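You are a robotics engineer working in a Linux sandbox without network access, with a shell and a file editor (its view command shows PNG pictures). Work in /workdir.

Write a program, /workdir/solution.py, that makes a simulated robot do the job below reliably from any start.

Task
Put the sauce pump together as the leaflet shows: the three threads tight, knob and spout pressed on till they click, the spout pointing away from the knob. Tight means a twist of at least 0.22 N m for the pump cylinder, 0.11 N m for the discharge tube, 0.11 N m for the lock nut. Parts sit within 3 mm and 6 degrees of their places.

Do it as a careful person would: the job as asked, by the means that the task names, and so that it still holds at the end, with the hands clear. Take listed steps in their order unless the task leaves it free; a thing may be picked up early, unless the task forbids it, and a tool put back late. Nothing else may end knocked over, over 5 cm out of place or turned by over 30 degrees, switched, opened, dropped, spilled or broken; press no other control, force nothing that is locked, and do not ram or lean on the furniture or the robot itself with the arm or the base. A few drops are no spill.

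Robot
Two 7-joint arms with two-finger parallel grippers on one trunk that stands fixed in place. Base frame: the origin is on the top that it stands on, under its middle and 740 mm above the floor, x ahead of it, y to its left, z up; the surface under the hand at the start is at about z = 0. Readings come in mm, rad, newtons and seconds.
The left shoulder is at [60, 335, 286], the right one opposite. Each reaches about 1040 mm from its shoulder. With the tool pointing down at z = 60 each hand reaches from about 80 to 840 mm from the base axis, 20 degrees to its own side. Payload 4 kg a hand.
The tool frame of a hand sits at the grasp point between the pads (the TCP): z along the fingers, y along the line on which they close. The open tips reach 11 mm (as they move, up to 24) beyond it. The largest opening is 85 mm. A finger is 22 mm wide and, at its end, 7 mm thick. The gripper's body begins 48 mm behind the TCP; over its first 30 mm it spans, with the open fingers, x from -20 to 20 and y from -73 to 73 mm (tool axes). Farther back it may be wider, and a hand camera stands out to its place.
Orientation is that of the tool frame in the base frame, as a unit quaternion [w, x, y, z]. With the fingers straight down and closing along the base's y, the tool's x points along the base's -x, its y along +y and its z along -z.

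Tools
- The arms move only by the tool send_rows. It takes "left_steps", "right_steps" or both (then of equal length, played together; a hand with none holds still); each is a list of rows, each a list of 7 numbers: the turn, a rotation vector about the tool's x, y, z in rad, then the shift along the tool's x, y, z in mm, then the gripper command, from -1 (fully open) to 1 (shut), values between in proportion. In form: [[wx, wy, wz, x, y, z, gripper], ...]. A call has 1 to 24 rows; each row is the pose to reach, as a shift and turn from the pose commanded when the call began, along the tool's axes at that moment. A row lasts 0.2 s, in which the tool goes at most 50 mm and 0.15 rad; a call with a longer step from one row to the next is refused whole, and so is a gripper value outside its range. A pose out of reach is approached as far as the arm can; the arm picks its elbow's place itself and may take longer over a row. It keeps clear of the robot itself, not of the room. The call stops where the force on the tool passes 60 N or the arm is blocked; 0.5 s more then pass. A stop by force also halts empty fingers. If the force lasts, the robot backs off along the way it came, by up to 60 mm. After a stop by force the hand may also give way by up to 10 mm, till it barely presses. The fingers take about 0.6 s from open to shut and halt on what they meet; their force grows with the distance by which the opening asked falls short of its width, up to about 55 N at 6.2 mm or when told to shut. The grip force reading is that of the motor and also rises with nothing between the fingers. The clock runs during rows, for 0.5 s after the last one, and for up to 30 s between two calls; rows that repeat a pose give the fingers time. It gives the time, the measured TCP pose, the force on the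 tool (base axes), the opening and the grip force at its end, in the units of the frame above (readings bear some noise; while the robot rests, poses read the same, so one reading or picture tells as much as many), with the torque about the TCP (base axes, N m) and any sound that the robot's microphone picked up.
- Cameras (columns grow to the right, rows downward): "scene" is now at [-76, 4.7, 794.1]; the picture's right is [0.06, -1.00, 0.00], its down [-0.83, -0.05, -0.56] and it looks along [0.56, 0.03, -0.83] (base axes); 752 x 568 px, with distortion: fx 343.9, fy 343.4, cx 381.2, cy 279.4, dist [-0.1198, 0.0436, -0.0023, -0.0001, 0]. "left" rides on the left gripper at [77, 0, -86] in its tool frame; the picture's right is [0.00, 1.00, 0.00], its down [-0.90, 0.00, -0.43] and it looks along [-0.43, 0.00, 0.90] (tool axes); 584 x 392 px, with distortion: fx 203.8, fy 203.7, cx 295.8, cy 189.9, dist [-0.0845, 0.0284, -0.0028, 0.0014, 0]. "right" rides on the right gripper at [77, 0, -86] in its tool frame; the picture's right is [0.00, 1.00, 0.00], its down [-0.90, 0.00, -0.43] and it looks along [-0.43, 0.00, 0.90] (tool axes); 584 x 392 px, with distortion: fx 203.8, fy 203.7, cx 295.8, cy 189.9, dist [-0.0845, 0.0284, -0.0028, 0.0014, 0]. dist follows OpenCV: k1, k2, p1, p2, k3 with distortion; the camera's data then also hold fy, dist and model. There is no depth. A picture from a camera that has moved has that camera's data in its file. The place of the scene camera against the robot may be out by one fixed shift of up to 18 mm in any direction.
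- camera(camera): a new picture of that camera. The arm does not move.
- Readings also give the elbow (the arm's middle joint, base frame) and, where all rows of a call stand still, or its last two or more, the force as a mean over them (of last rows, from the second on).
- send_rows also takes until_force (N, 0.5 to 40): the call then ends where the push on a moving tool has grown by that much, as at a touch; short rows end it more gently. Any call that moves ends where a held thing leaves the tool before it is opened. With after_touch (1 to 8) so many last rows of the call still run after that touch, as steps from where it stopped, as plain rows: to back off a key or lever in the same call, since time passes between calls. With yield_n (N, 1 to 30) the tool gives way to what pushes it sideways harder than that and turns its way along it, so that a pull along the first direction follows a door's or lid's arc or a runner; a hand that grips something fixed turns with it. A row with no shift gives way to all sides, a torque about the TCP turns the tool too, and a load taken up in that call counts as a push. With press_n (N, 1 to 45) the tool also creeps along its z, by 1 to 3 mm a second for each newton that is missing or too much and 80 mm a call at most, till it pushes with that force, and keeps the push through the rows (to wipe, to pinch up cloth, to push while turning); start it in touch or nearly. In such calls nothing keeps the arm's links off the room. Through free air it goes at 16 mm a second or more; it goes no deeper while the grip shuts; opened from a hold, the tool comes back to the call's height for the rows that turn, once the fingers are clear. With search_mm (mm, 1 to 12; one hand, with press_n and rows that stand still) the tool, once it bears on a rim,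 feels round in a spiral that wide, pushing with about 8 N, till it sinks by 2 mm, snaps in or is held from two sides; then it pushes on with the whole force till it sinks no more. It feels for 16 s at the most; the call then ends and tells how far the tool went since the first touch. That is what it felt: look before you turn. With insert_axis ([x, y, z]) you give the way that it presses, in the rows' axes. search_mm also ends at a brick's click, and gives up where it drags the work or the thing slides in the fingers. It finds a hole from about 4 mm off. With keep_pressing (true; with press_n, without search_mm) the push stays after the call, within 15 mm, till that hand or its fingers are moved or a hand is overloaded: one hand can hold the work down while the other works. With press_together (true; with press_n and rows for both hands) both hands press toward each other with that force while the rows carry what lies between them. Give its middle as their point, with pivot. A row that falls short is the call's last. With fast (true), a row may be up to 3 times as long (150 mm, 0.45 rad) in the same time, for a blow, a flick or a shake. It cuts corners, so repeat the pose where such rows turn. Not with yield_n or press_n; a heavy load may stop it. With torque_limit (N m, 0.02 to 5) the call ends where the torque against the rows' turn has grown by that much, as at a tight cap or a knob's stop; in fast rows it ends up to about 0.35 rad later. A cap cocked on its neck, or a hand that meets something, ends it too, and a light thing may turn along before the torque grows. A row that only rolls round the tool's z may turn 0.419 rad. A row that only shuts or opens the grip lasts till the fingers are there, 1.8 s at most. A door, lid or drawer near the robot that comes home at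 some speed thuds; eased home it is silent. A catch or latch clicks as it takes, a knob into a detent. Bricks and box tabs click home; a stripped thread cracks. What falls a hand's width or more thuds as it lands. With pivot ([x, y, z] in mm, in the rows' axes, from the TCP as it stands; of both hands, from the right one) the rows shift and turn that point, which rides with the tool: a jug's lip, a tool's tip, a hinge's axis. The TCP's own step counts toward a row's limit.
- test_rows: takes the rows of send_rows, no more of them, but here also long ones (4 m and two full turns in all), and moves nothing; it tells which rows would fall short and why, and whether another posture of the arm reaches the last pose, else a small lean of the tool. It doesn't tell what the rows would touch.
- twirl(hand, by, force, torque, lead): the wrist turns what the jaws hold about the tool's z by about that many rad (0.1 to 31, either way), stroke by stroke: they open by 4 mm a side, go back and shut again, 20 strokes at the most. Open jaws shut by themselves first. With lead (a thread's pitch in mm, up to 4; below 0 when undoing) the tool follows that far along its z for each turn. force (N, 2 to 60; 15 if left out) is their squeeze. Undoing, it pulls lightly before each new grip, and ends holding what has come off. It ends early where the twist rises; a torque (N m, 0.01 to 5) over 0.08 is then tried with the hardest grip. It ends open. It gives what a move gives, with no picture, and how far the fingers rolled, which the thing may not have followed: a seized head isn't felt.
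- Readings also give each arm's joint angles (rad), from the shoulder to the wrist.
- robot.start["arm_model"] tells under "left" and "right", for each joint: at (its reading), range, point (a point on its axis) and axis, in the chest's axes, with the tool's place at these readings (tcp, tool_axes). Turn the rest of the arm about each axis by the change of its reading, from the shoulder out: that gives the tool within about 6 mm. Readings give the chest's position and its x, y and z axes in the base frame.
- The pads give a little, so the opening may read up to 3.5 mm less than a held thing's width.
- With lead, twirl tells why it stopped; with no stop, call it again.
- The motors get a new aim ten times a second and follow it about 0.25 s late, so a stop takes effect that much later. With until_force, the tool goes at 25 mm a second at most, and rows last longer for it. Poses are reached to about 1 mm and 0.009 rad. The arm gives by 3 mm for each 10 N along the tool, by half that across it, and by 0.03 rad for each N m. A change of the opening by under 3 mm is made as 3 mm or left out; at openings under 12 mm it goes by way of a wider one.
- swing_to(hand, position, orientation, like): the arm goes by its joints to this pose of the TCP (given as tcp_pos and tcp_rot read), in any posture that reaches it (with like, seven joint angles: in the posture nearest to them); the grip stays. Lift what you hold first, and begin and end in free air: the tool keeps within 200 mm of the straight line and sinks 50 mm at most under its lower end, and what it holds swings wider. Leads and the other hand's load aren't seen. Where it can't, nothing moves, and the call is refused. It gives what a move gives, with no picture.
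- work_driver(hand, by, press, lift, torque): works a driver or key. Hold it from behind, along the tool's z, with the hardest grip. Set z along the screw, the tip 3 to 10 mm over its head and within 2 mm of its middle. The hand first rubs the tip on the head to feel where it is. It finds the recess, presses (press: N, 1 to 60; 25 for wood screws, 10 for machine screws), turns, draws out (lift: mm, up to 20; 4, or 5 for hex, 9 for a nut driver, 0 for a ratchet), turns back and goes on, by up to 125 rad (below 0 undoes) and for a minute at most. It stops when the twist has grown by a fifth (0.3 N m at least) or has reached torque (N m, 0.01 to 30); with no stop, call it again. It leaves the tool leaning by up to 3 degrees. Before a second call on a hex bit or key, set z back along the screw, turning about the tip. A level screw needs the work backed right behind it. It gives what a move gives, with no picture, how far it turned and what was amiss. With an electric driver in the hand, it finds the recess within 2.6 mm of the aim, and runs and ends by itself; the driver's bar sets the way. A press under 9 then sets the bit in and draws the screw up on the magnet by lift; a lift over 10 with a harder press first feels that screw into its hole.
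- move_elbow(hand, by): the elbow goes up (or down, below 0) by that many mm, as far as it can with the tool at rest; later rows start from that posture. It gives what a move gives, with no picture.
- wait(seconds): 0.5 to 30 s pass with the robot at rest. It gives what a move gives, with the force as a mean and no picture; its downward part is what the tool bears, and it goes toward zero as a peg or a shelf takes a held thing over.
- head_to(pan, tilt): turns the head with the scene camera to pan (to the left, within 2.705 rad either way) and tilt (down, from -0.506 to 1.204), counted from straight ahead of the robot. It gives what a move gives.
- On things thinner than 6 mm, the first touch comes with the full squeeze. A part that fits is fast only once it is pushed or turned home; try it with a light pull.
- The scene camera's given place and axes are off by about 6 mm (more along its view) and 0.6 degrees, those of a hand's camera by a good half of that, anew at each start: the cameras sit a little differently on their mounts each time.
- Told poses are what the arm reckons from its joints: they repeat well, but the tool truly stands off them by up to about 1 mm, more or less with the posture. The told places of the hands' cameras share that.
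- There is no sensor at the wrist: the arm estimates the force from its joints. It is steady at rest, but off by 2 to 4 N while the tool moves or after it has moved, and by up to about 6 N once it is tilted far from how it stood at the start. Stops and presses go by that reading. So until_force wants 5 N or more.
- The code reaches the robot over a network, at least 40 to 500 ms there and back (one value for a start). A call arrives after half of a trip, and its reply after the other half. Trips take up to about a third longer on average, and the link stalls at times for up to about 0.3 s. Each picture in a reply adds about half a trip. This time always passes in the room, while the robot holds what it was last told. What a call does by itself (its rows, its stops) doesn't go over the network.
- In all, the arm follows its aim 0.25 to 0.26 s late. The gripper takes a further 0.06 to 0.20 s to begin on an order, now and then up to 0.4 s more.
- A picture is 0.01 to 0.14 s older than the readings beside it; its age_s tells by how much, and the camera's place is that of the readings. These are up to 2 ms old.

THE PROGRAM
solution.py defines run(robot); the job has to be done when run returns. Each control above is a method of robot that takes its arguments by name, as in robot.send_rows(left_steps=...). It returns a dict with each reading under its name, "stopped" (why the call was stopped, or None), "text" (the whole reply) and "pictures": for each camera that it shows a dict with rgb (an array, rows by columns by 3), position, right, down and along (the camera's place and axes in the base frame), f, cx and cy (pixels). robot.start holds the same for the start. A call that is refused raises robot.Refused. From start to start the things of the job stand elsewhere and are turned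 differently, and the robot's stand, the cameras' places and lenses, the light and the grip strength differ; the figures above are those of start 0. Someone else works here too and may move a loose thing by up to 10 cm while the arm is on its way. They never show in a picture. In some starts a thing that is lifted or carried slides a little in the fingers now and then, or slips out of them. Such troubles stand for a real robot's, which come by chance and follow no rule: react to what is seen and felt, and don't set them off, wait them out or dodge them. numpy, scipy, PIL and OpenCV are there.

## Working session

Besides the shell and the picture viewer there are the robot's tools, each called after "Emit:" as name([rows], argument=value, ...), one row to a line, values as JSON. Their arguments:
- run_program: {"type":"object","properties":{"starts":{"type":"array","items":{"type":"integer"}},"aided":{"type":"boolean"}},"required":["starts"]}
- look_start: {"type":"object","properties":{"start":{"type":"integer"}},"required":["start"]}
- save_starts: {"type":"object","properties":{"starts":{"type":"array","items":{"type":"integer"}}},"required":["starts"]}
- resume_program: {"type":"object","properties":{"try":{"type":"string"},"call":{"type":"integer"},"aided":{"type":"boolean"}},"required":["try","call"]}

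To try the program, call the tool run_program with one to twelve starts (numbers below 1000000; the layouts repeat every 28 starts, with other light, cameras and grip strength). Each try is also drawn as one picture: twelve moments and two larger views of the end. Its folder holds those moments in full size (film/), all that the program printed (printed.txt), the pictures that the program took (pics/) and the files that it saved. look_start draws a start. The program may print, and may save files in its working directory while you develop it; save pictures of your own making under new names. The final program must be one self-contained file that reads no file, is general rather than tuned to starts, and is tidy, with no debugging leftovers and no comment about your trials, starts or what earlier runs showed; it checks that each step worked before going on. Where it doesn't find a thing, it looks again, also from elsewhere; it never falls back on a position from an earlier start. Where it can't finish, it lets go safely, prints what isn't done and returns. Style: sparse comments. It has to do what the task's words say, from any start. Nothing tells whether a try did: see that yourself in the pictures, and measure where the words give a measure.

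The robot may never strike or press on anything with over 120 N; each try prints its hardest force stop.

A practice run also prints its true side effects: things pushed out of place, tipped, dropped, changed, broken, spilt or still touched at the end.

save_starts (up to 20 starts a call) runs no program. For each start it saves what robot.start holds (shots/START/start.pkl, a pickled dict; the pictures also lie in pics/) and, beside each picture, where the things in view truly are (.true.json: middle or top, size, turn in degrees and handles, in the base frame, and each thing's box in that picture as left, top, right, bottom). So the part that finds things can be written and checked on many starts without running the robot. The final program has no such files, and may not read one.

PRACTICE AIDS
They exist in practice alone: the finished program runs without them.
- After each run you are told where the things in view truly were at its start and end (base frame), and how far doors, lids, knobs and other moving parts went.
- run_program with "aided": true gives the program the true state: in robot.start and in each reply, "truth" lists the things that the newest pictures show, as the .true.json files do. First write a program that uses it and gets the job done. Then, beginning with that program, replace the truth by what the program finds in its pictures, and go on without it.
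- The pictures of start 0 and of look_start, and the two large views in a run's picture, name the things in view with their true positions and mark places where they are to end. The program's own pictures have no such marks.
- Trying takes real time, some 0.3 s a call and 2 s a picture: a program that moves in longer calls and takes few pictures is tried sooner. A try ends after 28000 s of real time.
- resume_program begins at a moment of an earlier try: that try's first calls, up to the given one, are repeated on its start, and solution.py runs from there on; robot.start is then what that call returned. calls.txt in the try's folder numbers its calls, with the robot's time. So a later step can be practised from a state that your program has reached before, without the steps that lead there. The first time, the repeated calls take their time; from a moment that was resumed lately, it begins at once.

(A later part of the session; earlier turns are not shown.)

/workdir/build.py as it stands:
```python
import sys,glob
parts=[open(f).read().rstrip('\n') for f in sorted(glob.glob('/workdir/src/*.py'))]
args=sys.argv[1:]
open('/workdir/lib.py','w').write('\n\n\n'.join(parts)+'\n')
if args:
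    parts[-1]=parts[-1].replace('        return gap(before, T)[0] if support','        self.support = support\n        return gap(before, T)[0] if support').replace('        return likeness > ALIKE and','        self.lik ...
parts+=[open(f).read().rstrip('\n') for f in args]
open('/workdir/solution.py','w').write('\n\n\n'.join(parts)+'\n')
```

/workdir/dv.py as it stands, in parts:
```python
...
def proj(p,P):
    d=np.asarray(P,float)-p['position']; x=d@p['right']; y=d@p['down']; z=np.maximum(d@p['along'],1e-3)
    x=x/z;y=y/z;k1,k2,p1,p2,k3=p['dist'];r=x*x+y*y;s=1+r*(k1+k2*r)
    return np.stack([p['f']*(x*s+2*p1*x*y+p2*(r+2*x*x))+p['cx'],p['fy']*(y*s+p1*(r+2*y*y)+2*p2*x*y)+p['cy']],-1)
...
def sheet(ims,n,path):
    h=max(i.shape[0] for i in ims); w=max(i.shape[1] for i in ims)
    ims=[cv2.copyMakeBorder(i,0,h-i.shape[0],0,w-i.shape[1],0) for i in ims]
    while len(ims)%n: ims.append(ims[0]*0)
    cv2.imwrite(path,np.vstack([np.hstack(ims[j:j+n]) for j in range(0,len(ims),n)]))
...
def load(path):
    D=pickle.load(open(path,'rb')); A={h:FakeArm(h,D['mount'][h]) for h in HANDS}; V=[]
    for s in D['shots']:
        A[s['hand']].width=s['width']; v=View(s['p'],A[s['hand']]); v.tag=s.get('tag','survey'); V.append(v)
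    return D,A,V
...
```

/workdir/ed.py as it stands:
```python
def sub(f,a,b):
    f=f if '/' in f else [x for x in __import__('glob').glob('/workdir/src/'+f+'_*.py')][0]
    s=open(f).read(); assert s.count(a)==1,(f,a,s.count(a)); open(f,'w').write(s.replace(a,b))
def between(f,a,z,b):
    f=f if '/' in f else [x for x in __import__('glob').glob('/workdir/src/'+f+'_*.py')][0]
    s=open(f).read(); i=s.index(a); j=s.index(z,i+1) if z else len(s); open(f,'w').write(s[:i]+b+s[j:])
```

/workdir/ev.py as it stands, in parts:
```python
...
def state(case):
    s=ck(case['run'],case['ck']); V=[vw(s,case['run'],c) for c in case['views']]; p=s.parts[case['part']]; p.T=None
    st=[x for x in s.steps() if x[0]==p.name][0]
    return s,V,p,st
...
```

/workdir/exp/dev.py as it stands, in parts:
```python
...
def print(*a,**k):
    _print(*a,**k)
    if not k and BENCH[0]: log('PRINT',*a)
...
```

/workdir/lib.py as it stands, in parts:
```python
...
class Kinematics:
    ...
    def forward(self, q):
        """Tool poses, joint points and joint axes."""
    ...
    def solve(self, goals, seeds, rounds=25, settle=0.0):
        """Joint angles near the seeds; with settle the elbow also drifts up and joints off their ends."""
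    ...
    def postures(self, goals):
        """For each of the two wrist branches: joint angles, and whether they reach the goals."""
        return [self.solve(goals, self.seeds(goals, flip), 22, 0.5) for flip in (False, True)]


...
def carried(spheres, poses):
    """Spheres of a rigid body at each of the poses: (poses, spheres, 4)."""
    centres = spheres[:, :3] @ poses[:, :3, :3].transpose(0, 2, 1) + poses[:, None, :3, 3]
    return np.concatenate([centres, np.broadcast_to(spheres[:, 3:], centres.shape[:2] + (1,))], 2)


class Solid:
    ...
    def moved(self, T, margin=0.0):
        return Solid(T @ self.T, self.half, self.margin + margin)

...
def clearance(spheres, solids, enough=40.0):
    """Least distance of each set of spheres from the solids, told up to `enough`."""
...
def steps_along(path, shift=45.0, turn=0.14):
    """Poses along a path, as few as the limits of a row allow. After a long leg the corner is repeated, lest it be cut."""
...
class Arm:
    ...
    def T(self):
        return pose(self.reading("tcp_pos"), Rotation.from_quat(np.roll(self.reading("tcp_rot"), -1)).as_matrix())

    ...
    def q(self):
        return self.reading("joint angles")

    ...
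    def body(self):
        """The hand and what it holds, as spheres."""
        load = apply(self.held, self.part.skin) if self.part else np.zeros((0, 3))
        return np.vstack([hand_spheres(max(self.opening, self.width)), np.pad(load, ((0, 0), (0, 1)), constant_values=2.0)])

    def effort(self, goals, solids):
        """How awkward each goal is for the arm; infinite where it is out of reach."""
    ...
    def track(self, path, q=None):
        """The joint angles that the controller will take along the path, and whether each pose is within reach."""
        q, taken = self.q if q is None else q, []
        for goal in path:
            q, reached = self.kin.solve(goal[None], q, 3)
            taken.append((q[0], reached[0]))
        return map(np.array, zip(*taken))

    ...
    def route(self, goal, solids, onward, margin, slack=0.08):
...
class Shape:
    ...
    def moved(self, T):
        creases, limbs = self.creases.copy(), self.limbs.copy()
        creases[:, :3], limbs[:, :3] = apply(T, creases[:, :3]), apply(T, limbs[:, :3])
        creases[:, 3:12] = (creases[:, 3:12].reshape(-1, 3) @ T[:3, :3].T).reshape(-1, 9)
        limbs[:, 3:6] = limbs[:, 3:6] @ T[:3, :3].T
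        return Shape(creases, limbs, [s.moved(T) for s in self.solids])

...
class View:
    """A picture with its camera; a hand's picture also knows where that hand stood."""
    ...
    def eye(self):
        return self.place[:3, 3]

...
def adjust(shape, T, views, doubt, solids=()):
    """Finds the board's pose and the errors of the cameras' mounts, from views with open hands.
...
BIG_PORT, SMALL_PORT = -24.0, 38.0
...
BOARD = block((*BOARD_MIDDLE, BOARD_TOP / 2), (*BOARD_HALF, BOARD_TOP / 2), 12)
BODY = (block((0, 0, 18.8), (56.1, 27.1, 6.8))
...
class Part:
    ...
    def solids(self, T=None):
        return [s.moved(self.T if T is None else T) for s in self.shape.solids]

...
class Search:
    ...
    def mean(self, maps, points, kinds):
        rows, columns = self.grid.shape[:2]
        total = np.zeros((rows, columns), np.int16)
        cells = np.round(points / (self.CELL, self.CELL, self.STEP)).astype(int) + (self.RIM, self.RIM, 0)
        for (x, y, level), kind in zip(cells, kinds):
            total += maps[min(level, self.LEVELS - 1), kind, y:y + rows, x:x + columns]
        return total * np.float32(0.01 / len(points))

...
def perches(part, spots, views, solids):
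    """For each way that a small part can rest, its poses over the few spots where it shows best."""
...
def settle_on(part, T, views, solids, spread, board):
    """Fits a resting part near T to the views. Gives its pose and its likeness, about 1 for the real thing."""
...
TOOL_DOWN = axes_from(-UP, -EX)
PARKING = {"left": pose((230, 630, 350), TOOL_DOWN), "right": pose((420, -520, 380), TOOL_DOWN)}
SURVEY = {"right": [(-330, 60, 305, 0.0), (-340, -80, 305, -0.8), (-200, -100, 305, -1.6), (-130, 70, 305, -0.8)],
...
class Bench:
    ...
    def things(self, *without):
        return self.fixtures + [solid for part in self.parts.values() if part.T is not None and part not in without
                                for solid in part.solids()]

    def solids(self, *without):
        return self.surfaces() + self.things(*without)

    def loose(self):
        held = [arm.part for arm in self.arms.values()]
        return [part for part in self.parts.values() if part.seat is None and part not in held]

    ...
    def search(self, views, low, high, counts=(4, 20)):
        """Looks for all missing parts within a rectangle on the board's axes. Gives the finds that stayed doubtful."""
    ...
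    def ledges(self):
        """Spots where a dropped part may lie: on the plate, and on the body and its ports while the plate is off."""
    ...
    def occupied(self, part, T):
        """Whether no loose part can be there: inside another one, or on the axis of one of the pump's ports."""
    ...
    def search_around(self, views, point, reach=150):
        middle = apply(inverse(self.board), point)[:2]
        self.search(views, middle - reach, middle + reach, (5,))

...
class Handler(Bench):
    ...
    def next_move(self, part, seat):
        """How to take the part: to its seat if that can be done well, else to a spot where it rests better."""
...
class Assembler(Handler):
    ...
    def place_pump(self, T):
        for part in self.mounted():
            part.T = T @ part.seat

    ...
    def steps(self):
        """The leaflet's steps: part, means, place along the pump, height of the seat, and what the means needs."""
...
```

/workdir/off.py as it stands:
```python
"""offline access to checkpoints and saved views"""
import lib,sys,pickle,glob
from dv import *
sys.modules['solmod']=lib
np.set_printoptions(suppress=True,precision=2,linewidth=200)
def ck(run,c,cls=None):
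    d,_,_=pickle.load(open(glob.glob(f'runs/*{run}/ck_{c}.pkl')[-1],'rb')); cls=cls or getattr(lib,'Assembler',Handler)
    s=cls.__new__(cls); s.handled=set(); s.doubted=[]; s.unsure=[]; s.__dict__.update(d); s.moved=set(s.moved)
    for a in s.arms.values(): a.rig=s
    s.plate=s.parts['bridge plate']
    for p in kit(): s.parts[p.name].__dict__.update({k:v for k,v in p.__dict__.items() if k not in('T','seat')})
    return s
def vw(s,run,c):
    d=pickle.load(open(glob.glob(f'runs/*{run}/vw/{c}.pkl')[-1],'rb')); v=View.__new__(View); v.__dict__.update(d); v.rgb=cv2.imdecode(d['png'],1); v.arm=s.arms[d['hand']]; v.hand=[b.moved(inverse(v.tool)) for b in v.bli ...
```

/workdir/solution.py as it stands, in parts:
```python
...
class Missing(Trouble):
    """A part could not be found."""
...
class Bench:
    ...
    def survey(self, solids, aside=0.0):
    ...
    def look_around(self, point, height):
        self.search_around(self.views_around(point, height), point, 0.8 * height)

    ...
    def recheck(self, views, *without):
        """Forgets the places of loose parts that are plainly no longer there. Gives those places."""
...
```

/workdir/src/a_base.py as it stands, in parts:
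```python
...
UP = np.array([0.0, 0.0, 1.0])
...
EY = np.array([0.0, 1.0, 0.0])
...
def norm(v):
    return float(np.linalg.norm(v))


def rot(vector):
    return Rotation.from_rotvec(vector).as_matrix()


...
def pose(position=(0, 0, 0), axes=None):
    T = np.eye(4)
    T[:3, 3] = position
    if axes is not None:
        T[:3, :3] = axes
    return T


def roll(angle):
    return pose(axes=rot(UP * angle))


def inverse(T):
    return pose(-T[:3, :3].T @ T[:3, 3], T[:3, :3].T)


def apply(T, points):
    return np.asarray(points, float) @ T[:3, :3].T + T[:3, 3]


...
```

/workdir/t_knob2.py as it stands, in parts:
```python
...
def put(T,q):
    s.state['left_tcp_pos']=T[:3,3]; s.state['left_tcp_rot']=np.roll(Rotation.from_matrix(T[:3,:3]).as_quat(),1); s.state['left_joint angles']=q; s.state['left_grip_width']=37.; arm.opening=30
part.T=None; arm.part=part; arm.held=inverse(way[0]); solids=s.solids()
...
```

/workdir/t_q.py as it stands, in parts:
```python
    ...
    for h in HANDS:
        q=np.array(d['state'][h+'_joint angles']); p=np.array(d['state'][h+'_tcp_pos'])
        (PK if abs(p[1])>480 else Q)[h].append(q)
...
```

```bash
cd /workdir && export OMP_NUM_THREADS=1 && python3 - <<'E'
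import json,glob,cv2,numpy as np
from dv import *
L=[]
for d in ('runs/068_start232','runs/068_start224','runs/068_start228','runs/068_start233'):
    f=sorted(glob.glob(d+'/pics/0*_scene.png'))[-1]; p={k:np.array(v) if isinstance(v,list) else v for k,v in json.load(open(f[:-4]+'.json')).items()}
    im=cv2.imread(f)
    for (x,y),c in (((450,700),(0,255,0)),((230,630),(255,0,0)),((700,950),(0,255,255)),((900,1200),(255,0,255)),((420,-520),(255,0,0))):
        for z in (-740,350):
            u,v=proj(p,[x,y,z]); cv2.circle(im,(int(u),int(v)),6 if z<0 else 3,c,-1)
    L.append(cv2.resize(im,None,fx=.75,fy=.75))
sheet(L,2,'v/a.png')
E
cat > t_q2.py <<'E'
from off import *
s=ck('069_start232',53); a=s.arms['left']
for p in ((230,630,350),(380,720,350),(450,700,350),(450,650,350),(480,680,330)):
    P=pose(p,TOOL_DOWN); print(p,a.kin.postures(P[None])[0][0])
    for w,yw in (((500,0,250),0),((300,150,320),1.5),((280,290,250),-1.5)):
        W=pose(w,rot(UP*yw)@TOOL_DOWN); q=a.kin.postures(W[None])[0][0][0]; q0=q; lo=9
        for k in range(4):
            Q,r=a.track(steps_along([W,P],30,.12),q); lo=min(lo,Q[:,1].min()); qp=Q[-1]; Q,r=a.track(steps_along([P,W],30,.12),qp); q=Q[-1]
        print('    ',w,'min q1 %.2f'%lo,'park',qp[:3],'back',q[:3],'from',q0[:3])
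E
python3 t_q2.py
```

```text
(230, 630, 350) [[-1.05  0.08  0.01  1.64 -0.    1.42 -2.08]]
     (500, 0, 250) min q1 -1.05 park [ 1.28 -1.04  0.91] back [ 3.05 -0.86  1.92] from [ 0.63  0.62 -0.03]
     (300, 150, 320) min q1 -0.94 park [ 1.18 -0.94  1.02] back [ 1.01 -0.02  0.37] from [ 0.64 -0.01  0.  ]
     (280, 290, 250) min q1 -0.20 park [-0.42  0.08  0.71] back [ 0.2  -0.13  0.02] from [ 0.16 -0.13 -0.01]
(380, 720, 350) [[-0.88  0.47  0.02  1.11 -0.01  1.57 -2.25]]
     (500, 0, 250) min q1 0.19 park [-1.38  1.07 -1.95] back [ 0.12  0.98 -1.39] from [ 0.63  0.62 -0.03]
     (300, 150, 320) min q1 -0.12 park [-1.38  1.07 -1.95] back [-1.24 -0.06 -1.77] from [ 0.64 -0.01  0.  ]
     (280, 290, 250) min q1 -0.14 park [-0.5   0.52  0.72] back [ 0.3  -0.14  0.1 ] from [ 0.16 -0.13 -0.01]
(450, 700, 350) [[-0.75  0.56  0.02  0.95 -0.01  1.63 -2.37]]
     (500, 0, 250) min q1 0.27 park [-1.19  1.06 -1.87] back [ 0.12  1.01 -1.45] from [ 0.63  0.62 -0.03]
     (300, 150, 320) min q1 -0.07 park [-1.19  1.05 -1.85] back [-0.73  0.13 -1.48] from [ 0.64 -0.01  0.  ]
     (280, 290, 250) min q1 -0.13 park [-0.46  0.6   0.66] back [ 0.29 -0.14  0.1 ] from [ 0.16 -0.13 -0.01]
(450, 650, 350) [[-0.68  0.47  0.02  1.11 -0.01  1.57 -2.45]]
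     (500, 0, 250) min q1 0.26 park [-1.23  0.96 -1.74] back [ 0.13  0.95 -1.33] from [ 0.63  0.62 -0.03]
     (300, 150, 320) min q1 -0.41 park [-1.24  0.89 -1.6 ] back [-1.36 -0.03 -1.91] from [ 0.64 -0.01  0.  ]
     (280, 290, 250) min q1 -0.12 park [-0.37  0.5   0.59] back [ 0.24 -0.13  0.06] from [ 0.16 -0.13 -0.01]
(480, 680, 330) [[-0.69  0.59  0.02  0.98 -0.01  1.58 -2.44]]
     (500, 0, 250) min q1 0.31 park [-1.13  1.09 -1.85] back [ 0.12  1.04 -1.5 ] from [ 0.63  0.62 -0.03]
     (300, 150, 320) min q1 -0.39 park [-1.14  1.04 -1.74] back [-0.73  0.13 -1.48] from [ 0.64 -0.01  0.  ]
     (280, 290, 250) min q1 -0.12 park [-0.41  0.62  0.62] back [ 0.29 -0.14  0.1 ] from [ 0.16 -0.13 -0.01]
```

View /workdir/v/a.png

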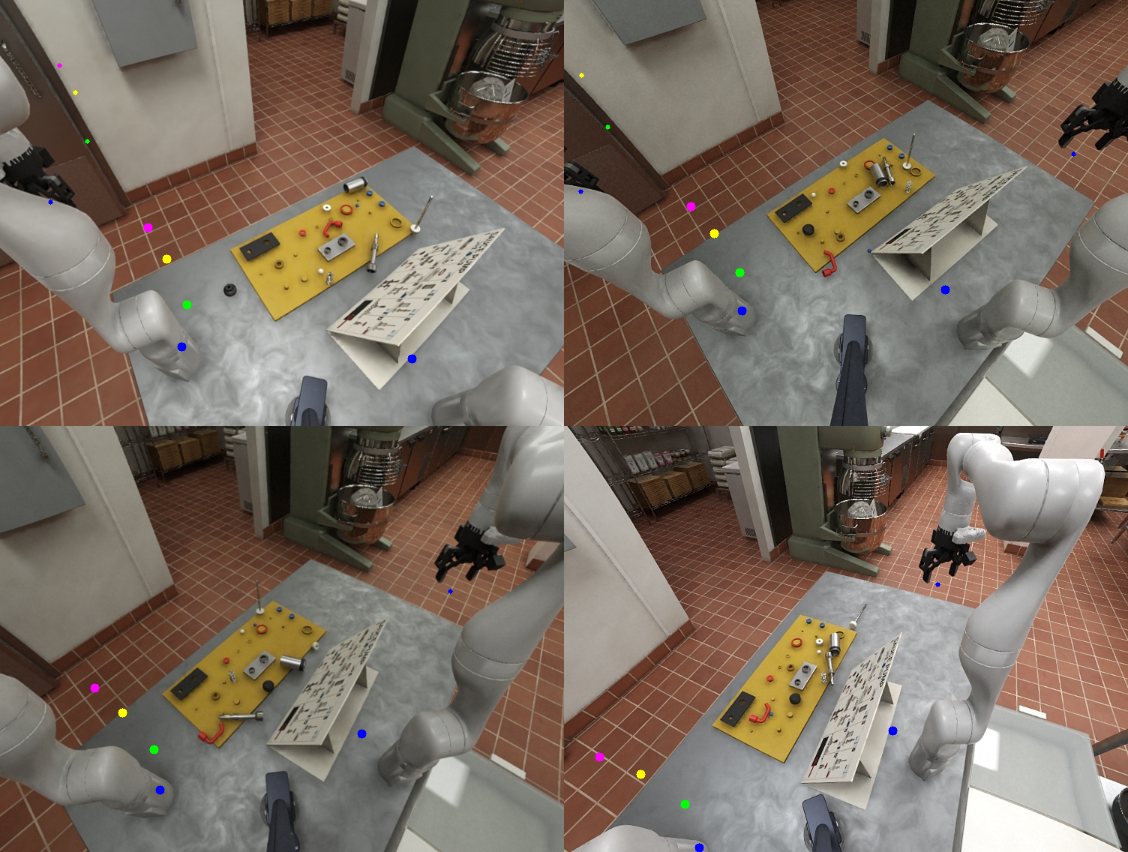

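```bash
cd /workdir && export OMP_NUM_THREADS=1 OPENBLAS_NUM_THREADS=1 && cat > t_q3.py <<'E'
from off import *
import time
s=ck('069_start232',53); P=s.parts; name=sys.argv[1]; a=s.arms[name]
for n,step,u,z,*_ in s.steps()[:13]: P[n].seat=pose((u,0,z))
s.place_pump(s.body.T); solids=s.solids()
def put(T,q):
    s.state[name+'_tcp_pos']=T[:3,3]; s.state[name+'_tcp_rot']=np.roll(Rotation.from_matrix(T[:3,:3]).as_quat(),1); s.state[name+'_joint angles']=q
def elbow(q): return a.kin.forward(q[None])[1][0,3,2]
def lift(tol):
    best,re=a.kin.solve(a.T[None],a.q,40,.5)
    if re[0] and elbow(best[0])-elbow(a.q)>tol: put(a.T,best[0]); return 1
    return 0
def go(goal):
    n=lift(45)
    for rem in (0,1):
        way=next(filter(None,(a.route(goal,solids,(),*r) for r in ((14.,.18),(14.,),(3.,)))),None)
        if way: Q,r=a.track(steps_along(way,30.,.12)); put(goal,Q[-1]); return n,0
        n+=lift(4)
    put(goal,a.kin.postures(goal[None])[0][0][0]); return n,1
for p in eval(sys.argv[2]):
    rng=np.random.default_rng(0); PK=pose(p,TOOL_DOWN); put(PK,a.kin.postures(PK[None])[0][0][0]); t=time.time(); lifts=fails=flips=0; Q2=[]
    for k in range(45):
        while True:
            W=s.board@pose((rng.uniform(-50,330) if name=='left' else rng.uniform(-330,50),rng.uniform(-170,90),rng.uniform(70,130)),rot(UP*rng.uniform(0,6.28))@rot(EY*rng.choice([0,0,0,.5,-.5]))@TOOL_DOWN)
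            if a.effort(W[None],solids)[0]<1.5 and clearance(carried(a.body(),W[None]),solids)[0]>10: break
        U=s.board@pose((0,0,280),rot(UP*rng.uniform(0,6.28))@TOOL_DOWN)
        for g in [W]+[U]*bool(a.effort(U[None],solids)[0]<1.8)+[PK]:
            n,f=go(g); lifts+=n; fails+=f; flips+=abs(a.q[2])>2; Q2.append(abs(a.q[2]))
    print(name,p,'lifts',lifts,'noroute',fails,'flipped',flips,'of',len(Q2),'|q2| mean %.2f max %.2f'%(np.mean(Q2),max(Q2)),'%.0fs'%(time.time()-t),flush=True)
E
(timeout 280 python3 t_q3.py left "[(230,630,350),(450,700,350),(500,560,380)]" & timeout 280 python3 t_q3.py left "[(450,650,350),(480,620,380)]"; timeout 100 python3 t_q3.py right "[(420,-520,380),(480,-600,380)]"; wait)
```

```text
left (450, 650, 350) lifts 10 noroute 1 flipped 0 of 133 |q2| mean 0.59 max 1.45 51s
left (480, 620, 380) lifts 6 noroute 0 flipped 0 of 133 |q2| mean 0.57 max 1.29 41s
left (230, 630, 350) lifts 8 noroute 4 flipped 0 of 133 |q2| mean 0.66 max 1.83 102s
right (420, -520, 380) lifts 4 noroute 0 flipped 0 of 134 |q2| mean 0.53 max 1.49 47s
left (450, 700, 350) lifts 9 noroute 1 flipped 0 of 133 |q2| mean 0.53 max 1.37 53s
right (480, -600, 380) lifts 3 noroute 0 flipped 0 of 135 |q2| mean 0.51 max 1.29 49s
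left (500, 560, 380) lifts 5 noroute 0 flipped 0 of 133 |q2| mean 0.57 max 1.28 39s
```

```bash
cd /workdir && export OMP_NUM_THREADS=1 && python3 - <<'E'
from ed import *
sub('i','pose((230, 630, 350), TOOL_DOWN)','pose((480, 660, 380), TOOL_DOWN)')
E
python3 build.py; grep -n "class View" -A42 src/f_vision.py; python3 - <<'E'
import json,glob,cv2
from dv import sheet
L=[]
for n in '076 078 089 095 097 105 107 109 115 120 122 124'.split():
    f=glob.glob(f'runs/068_start229/pics/{n}_*.png')[0]; im=cv2.imread(f)[40:330,150:450]; cv2.putText(im,n,(5,20),0,.6,(0,255,0),2); L.append(im)
sheet(L,4,'v/b.png')
E
```

```text
11:class View:
12-    """A picture with its camera; a hand's picture also knows where that hand stood."""
13-
14-    def __init__(self, picture, arm=None):
15-        self.rgb, self.arm = np.ascontiguousarray(picture["rgb"], np.uint8), arm
16-        self.told = told_place(picture)
17-        self.focal = np.array([picture["f"], picture.get("fy", picture["f"])])
18-        self.centre = np.array([picture["cx"], picture["cy"]])
19-        self.dist = np.array(picture.get("dist", np.zeros(5)), float)
20-        self.error = np.eye(4)
21-        self.blinds = []
22-        if arm:
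23-            self.tool, self.hand = self.told @ inverse(arm.mount), hand_solids(arm.width)
24-            self.blinds = [s.moved(self.tool) for s in self.hand + (arm.part.solids(arm.held) if arm.part else [])]
25-
26-    @property
27-    def place(self):
28-        return self.error @ self.told @ (self.arm.correction if self.arm else np.eye(4))
29-
30-    @property
31-    def eye(self):
32-        return self.place[:3, 3]
33-
34-    def in_hand(self, blinded=True):
35-        """The same view in the frame of its tool."""
36-        view = copy.copy(self)
37-        view.told, view.error, view.blinds = self.arm.mount, np.eye(4), self.hand * blinded
38-        return view
39-
40-    def project(self, points):
41-        T = self.place
42-        p = (points - T[:3, 3]) @ T[:3, :3]
43-        depth = np.maximum(p[..., 2], 1e-3)
44-        x, y = np.clip(p[..., 0] / depth, -4, 4), np.clip(p[..., 1] / depth, -4, 4)
45-        k1, k2, p1, p2, k3 = self.dist
46-        r = x * x + y * y
47-        s = 1 + r * (k1 + r * (k2 + r * k3))
48-        return np.stack([x * s + 2 * p1 * x * y + p2 * (r + 2 * x * x),
49-                         y * s + p1 * (r + 2 * y * y) + 2 * p2 * x * y], -1) * self.focal + self.centre
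50-
51-    def sees(self, points, solids=(), border=4):
52-        uv, eye = self.project(points), self.eye
53-        seen = (uv > border).all(axis=1) & (uv < np.array(self.rgb.shape[1::-1]) - 1 - border).all(axis=1)
```

View /workdir/v/b.png

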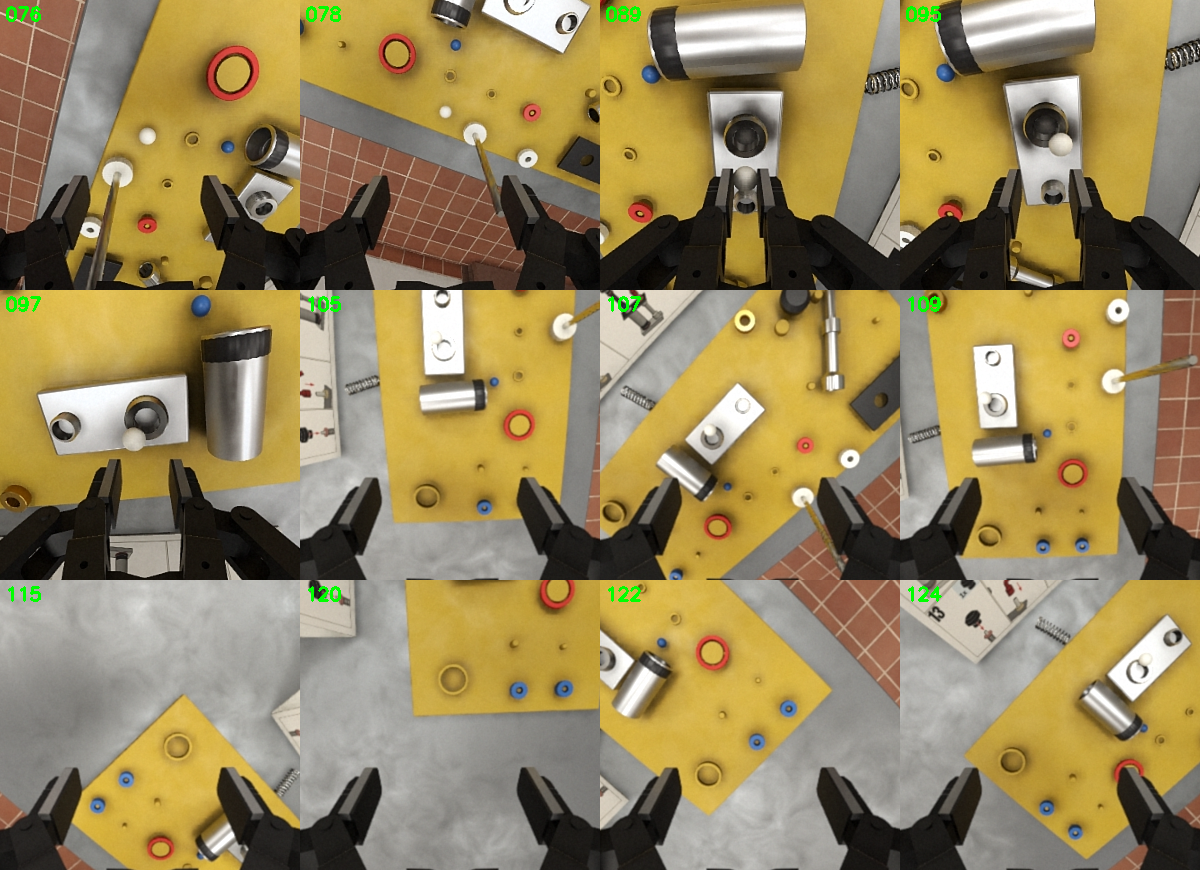

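```bash
cd /workdir && export OMP_NUM_THREADS=1 OPENBLAS_NUM_THREADS=1 && cat > t_rim.py <<'E'
from off import *
import json
s=ck('069_start232',53); P=s.parts
def pic(n):
    f=glob.glob(f'runs/068_start229/pics/{n}_*.png')[0]; d=json.load(open(f[:-4]+'.json')); d['rgb']=cv2.imread(f)[...,::-1]; return d,f.split('_')[-1][:-4]
def view(n,w):
    d,h=pic(n); s.state[h+'_grip_width']=w; return View(d,s.arms[h])
for a in s.arms.values(): a.correction=np.eye(4)
V=[view(n,85) for n in '017 023 025 028 038 040 043 045 049 052'.split()]
homed=[p for p in P.values() if p.home is not None]; scenery=sum((p.shape.moved(p.home) for p in homed),BOARD+BODY)
B,sup=adjust(scenery,s.board,V,8.); V+=[view(n,85) for n in '061 063 070 072'.split()]; B,sup=adjust(scenery,B,V,3.); print(B[:3,3],sup)
s.board=s.body.T=B; s.fixtures=s.fixtures[:3]
for p in P.values():
    if p is not s.body: p.T=None
s.search(V,(-540,-290),(480,250)); print([p.name for p in s.loose() if p.T is None])
ball=P['white ball']; s.handled.add('white ball')
for names,w in (('095 097',30),('105 107 109',85),('124 132 134',85),('232 234',27)):
    W=[view(n,w) for n in names.split()]; ball.T=None; known=s.things()
    for spots in s.ledges():
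        for T in perches(ball,spots,W,known):
            F,l=settle_on(ball,T,W,known,3.5,B); print('  ',apply(inverse(B)@T,ball.middle),apply(inverse(B)@F,ball.middle),'%.2f'%l,s.occupied(ball,F))
    s.search_around(W,B[:3,3],100); print(names,[round(norm(v.eye-B[:3,3]-46*UP)) for v in W],ball.T is not None and apply(inverse(B),ball.centre))
    if ball.T is not None:
        try: (arm,way,T,end),final=s.next_move(ball,s.body.T@pose((BIG_PORT,0,35.5))); print('plan',arm.name,final)
        except Trouble as e: print(e)
E
time python3 t_rim.py
```

```text
[483.59  -9.2    0.19] 0.6572929509640311
[]
   [-12.  15.  34.] [-12.38  14.16  38.12] 0.46 False
   [-48.  15.  34.] [-46.94  16.64  31.79] 0.37 False
   [-33.  18.  34.] [-33.73  15.09  32.39] 0.26 False
   [-12.51   8.    46.  ] [-14.26   8.39  48.14] 0.93 False
   [-19.14  13.13  46.  ] [-14.29   8.4   48.16] 0.93 False
   [35.62  9.2  46.  ] [37.91  8.19 43.6 ] 0.34 True
095 097 [149, 142] [-14.26   8.39  48.14]
plan left True
   [ 45. -15.  34.] [ 44.13 -16.53  33.32] 0.39 False
   [-30.  21.  34.] [-31.    19.81  34.2 ] 0.27 False
   [33.  0. 34.] [33.79  1.06 33.08] 0.87 True
   [-14.35  10.15  46.  ] [-14.97  10.7   48.02] 0.56 False
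   [-22.33  10.87  46.  ] [-15.12  10.66  47.56] 0.56 False
   [28.94 -2.84 46.  ] [34.94 -0.91 42.12] 0.58 True
105 107 109 [283, 271, 277] [-15.12  10.66  47.56]
plan left True
   [-36.  21.  34.] [-34.07  20.89  36.24] 0.51 False
   [-21.  21.  34.] [-21.62  22.09  37.77] 0.46 False
   [39. 21. 34.] [39.31 19.22 35.01] 0.37 False
   [-16.42   7.97  46.  ] [-14.15   9.35  47.48] 0.78 False
   [-26.76  10.65  46.  ] [-26.38   7.48  39.28] 0.47 True
   [-24.71 -13.98  46.  ] [-28.17 -11.97  42.92] 0.37 False
124 132 134 [304, 361, 356] [-14.15   9.35  47.48]
plan left True
   [-36.  18.  34.] [-34.89  16.78  37.31] 0.36 False
   [-24.  18.  34.] [-19.09  17.97  34.24] 0.43 False
   [-6. 18. 34.] [-7.18 16.95 30.27] 0.21 False
   [-21.88  13.84  46.  ] [-18.87  11.6   42.49] 0.45 False
   [-32.57  11.07  46.  ] [-31.05   8.55  45.87] 0.20 False
   [-18.18  -9.34  46.  ] [-15.17  -8.09  47.46] 0.46 False
232 234 [138, 156] False
real	0m38.013s
user	0m34.729s
sys	0m0.719s
```

```bash
cd /workdir && python3 - <<'E'
from ed import *
between('i','    def locate(self, part, near=None):','    def recheck(','''    def look_closely(self, point):
        self.look_around(point, 210 + 0.6 * max(part.height for part in self.loose() if part.T is None))

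    def locate(self, part, near=None):
        """Makes sure that the part's place is known, looking again, closer and from elsewhere if need be."""
        if part.T is None and near is not None:
            self.look_around(near, 310)
            if part.T is None:
                self.look_closely(near)
        for aside in (0.0, -50.0):
            if part.T is None:
                views = self.survey(self.solids(), aside)
                self.recheck(views)
                doubts = self.search(views, (-620, -330), (560, 330))
                self.mistaken = []
                for centre in [c for p, c in doubts if p is part][:2]:
                    if part.T is None:
                        self.look_closely(centre)
        if part.T is None:
            raise Missing(f"the {part.name} is not to be found")

''')
E
python3 build.py && awk 'length>130' solution.py; diff solution_068.py solution.py | head -150; python3 -c "
import runpy; runpy.run_path('solution.py')"; rm -rf src_bak_071; cp -r src src_bak_071; cp solution.py solution_071.py
```

```text
4a5
> from contextlib import suppress
893c894
< BOARD_TOP, BODY_TOP = 12.0, 26.0
---
> BOARD_TOP, BODY_TOP, BOSS_TOP = 12.0, 26.0, 38.0
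908,909c909,910
<         + lathe((15.3, BODY_TOP), (15.3, 38), (9.5, 38)).moved(pose((BIG_PORT, 0, 0)))
<         + lathe((10.3, BODY_TOP), (10.3, 38), (8, 38)).moved(pose((SMALL_PORT, 0, 0))))
---
>         + lathe((15.3, BODY_TOP), (15.3, BOSS_TOP), (9.5, BOSS_TOP)).moved(pose((BIG_PORT, 0, 0)))
>         + lathe((10.3, BODY_TOP), (10.3, BOSS_TOP), (8, BOSS_TOP)).moved(pose((SMALL_PORT, 0, 0))))
936c937
<         self.round, self.spins, self.T, self.seat = bool(grips), SPINS, None, None
---
>         self.round, self.spins, self.T, self.seat, self.origin = bool(grips), SPINS, None, None, None
1354c1355
< PARKING = {"left": pose((230, 630, 350), TOOL_DOWN), "right": pose((420, -520, 380), TOOL_DOWN)}
---
> PARKING = {"left": pose((480, 660, 380), TOOL_DOWN), "right": pose((420, -520, 380), TOOL_DOWN)}
1371c1372
<         self.board, self.last, self.fixtures, self.mistaken, self.failures = None, None, [], [], {}
---
>         self.board, self.last, self.fixtures, self.mistaken, self.failures = None, self.arms["left"], [], [], {}
1520,1523c1521,1527
<         """Spots where a dropped part may lie: on the plate, and on the body as long as the plate doesn't cover it."""
<         tops = [(self.plate, self.plate.height)] + [(self.body, BODY_TOP)] * (self.plate.seat is None)
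<         return [apply(part.T, [(u, v, top) for u in range(-57, 58, 3) for v in range(-27, 28, 3)])
<                 for part, top in tops if part.T is not None]
---
>         """Spots where a dropped part may lie: on the plate, and on the body and its ports while the plate is off."""
>         grid = np.array([(u, v, 0.0) for u in range(-57, 58, 3) for v in range(-27, 28, 3)])
>         rims = [u * EX + radius * heading(a) + BOSS_TOP * UP for a in np.linspace(0, 2 * np.pi, 32)
>                 for u, radius in ((BIG_PORT, 11.0), (BIG_PORT, 14.0), (SMALL_PORT, 9.5))]
>         tops = [(self.plate, grid + self.plate.height * UP)]
>         tops += [(self.body, grid + BODY_TOP * UP), (self.body, rims)] * (self.plate.seat is None)
>         return [apply(part.T, spots) for part, spots in tops if part.T is not None]
1548a1553,1555
>     def look_closely(self, point):
>         self.look_around(point, 210 + 0.6 * max(part.height for part in self.loose() if part.T is None))
> 
1552a1560,1561
>             if part.T is None:
>                 self.look_closely(near)
1561c1570
<                         self.look_around(centre, 210 + 0.6 * max(p.height for p in self.loose() if p.T is None))
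---
>                         self.look_closely(centre)
1750a1760,1761
>         if arm.q[5] < 0:  # a wrist that is bent the other way is best righted while the hand is empty
>             arm.swing(tool, self.solids(), 0)
1804c1815,1816
<         arm.part, arm.held, arm.gripped, arm.touched, part.T = part, held, arm.width, False, None
---
>         arm.part, arm.held, arm.gripped, arm.touched = part, held, arm.width, False
>         part.origin, part.T = part.T, None
1880c1892
<         """Puts the held part down at a free spot, lying or standing as it is held."""
---
>         """Puts the held part down at a free spot that the arm can get to, or else back where it was."""
1893c1905,1907
<         if not np.isfinite(costs.min()):
---
>         choices = [places[k][0] for k in np.argsort(costs)[:10] if np.isfinite(costs[k])]
>         choices += [part.origin] * int(hover(part, part.origin, self.board) < 3)
>         if not choices:
1895c1909,1920
<         self.put_down(arm, places[costs.argmin()][0])
---
> 
>         def reachable(T):
>             tool = self.tool_for(arm, T)
>             return arm.route(shifted(tool, LIFT * UP), self.solids(), [tool, tool @ pose((0, 0, -50))], 3.0)
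> 
>         self.put_down(arm, next(filter(reachable, choices), choices[0]))
> 
>     def lower(self, arm):
>         """Takes the held part straight down till it meets something, and lets go there."""
>         low = shifted(arm.T, -UP * hover(arm.part, arm.T @ arm.held, self.board))
>         arm.move(self.off_ground(low, arm.gripped), shift=5.0, until_force=8.0)
>         self.let_go(arm)
1904c1929
< BOSS_TOP, PLATE_TOP, CYLINDER_TOP, TUBE_TOP, ROD_TOP = 38.0, 121.0, 116.0, 161.0, 218.5
---
> PLATE_TOP, CYLINDER_TOP, TUBE_TOP, ROD_TOP = 121.0, 116.0, 161.0, 218.5
2417c2442
<         if norm(near[:2] - apply(self.body.T, (u, 0, 0))[:2]) < 30:
---
>         if norm(near[:2] - apply(self.body.T, (u, 0, 0))[:2]) < 45:
2446,2447c2471
<                 if troubles and isinstance(troubles[-1], Missing) and name in self.released:
<                     self.unsure.append(f"the {name} is hard to see on the pump, though it lies nowhere else")
---
>                 if troubles and isinstance(troubles[-1], Missing) and name in self.handled:  # it may have fallen into place
2449c2473,2476
<                     return self.place_pump(self.body.T)
---
>                     self.place_pump(self.body.T)
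>                     if name in self.released:
>                         return self.unsure.append(f"the {name} is hard to see on the pump, though it lies nowhere else")
>                     self.check(part)
2458,2462c2485,2488
<             try:
<                 if arm.part:
<                     self.set_aside(arm)
<             except (Trouble, Dropped, self.robot.Refused):
<                 self.let_go(arm)
---
>             for empty in (self.set_aside, self.lower, self.let_go):
>                 with suppress(Trouble, Dropped, ValueError, self.robot.Refused):
>                     if arm.part:
>                         empty(arm)
```

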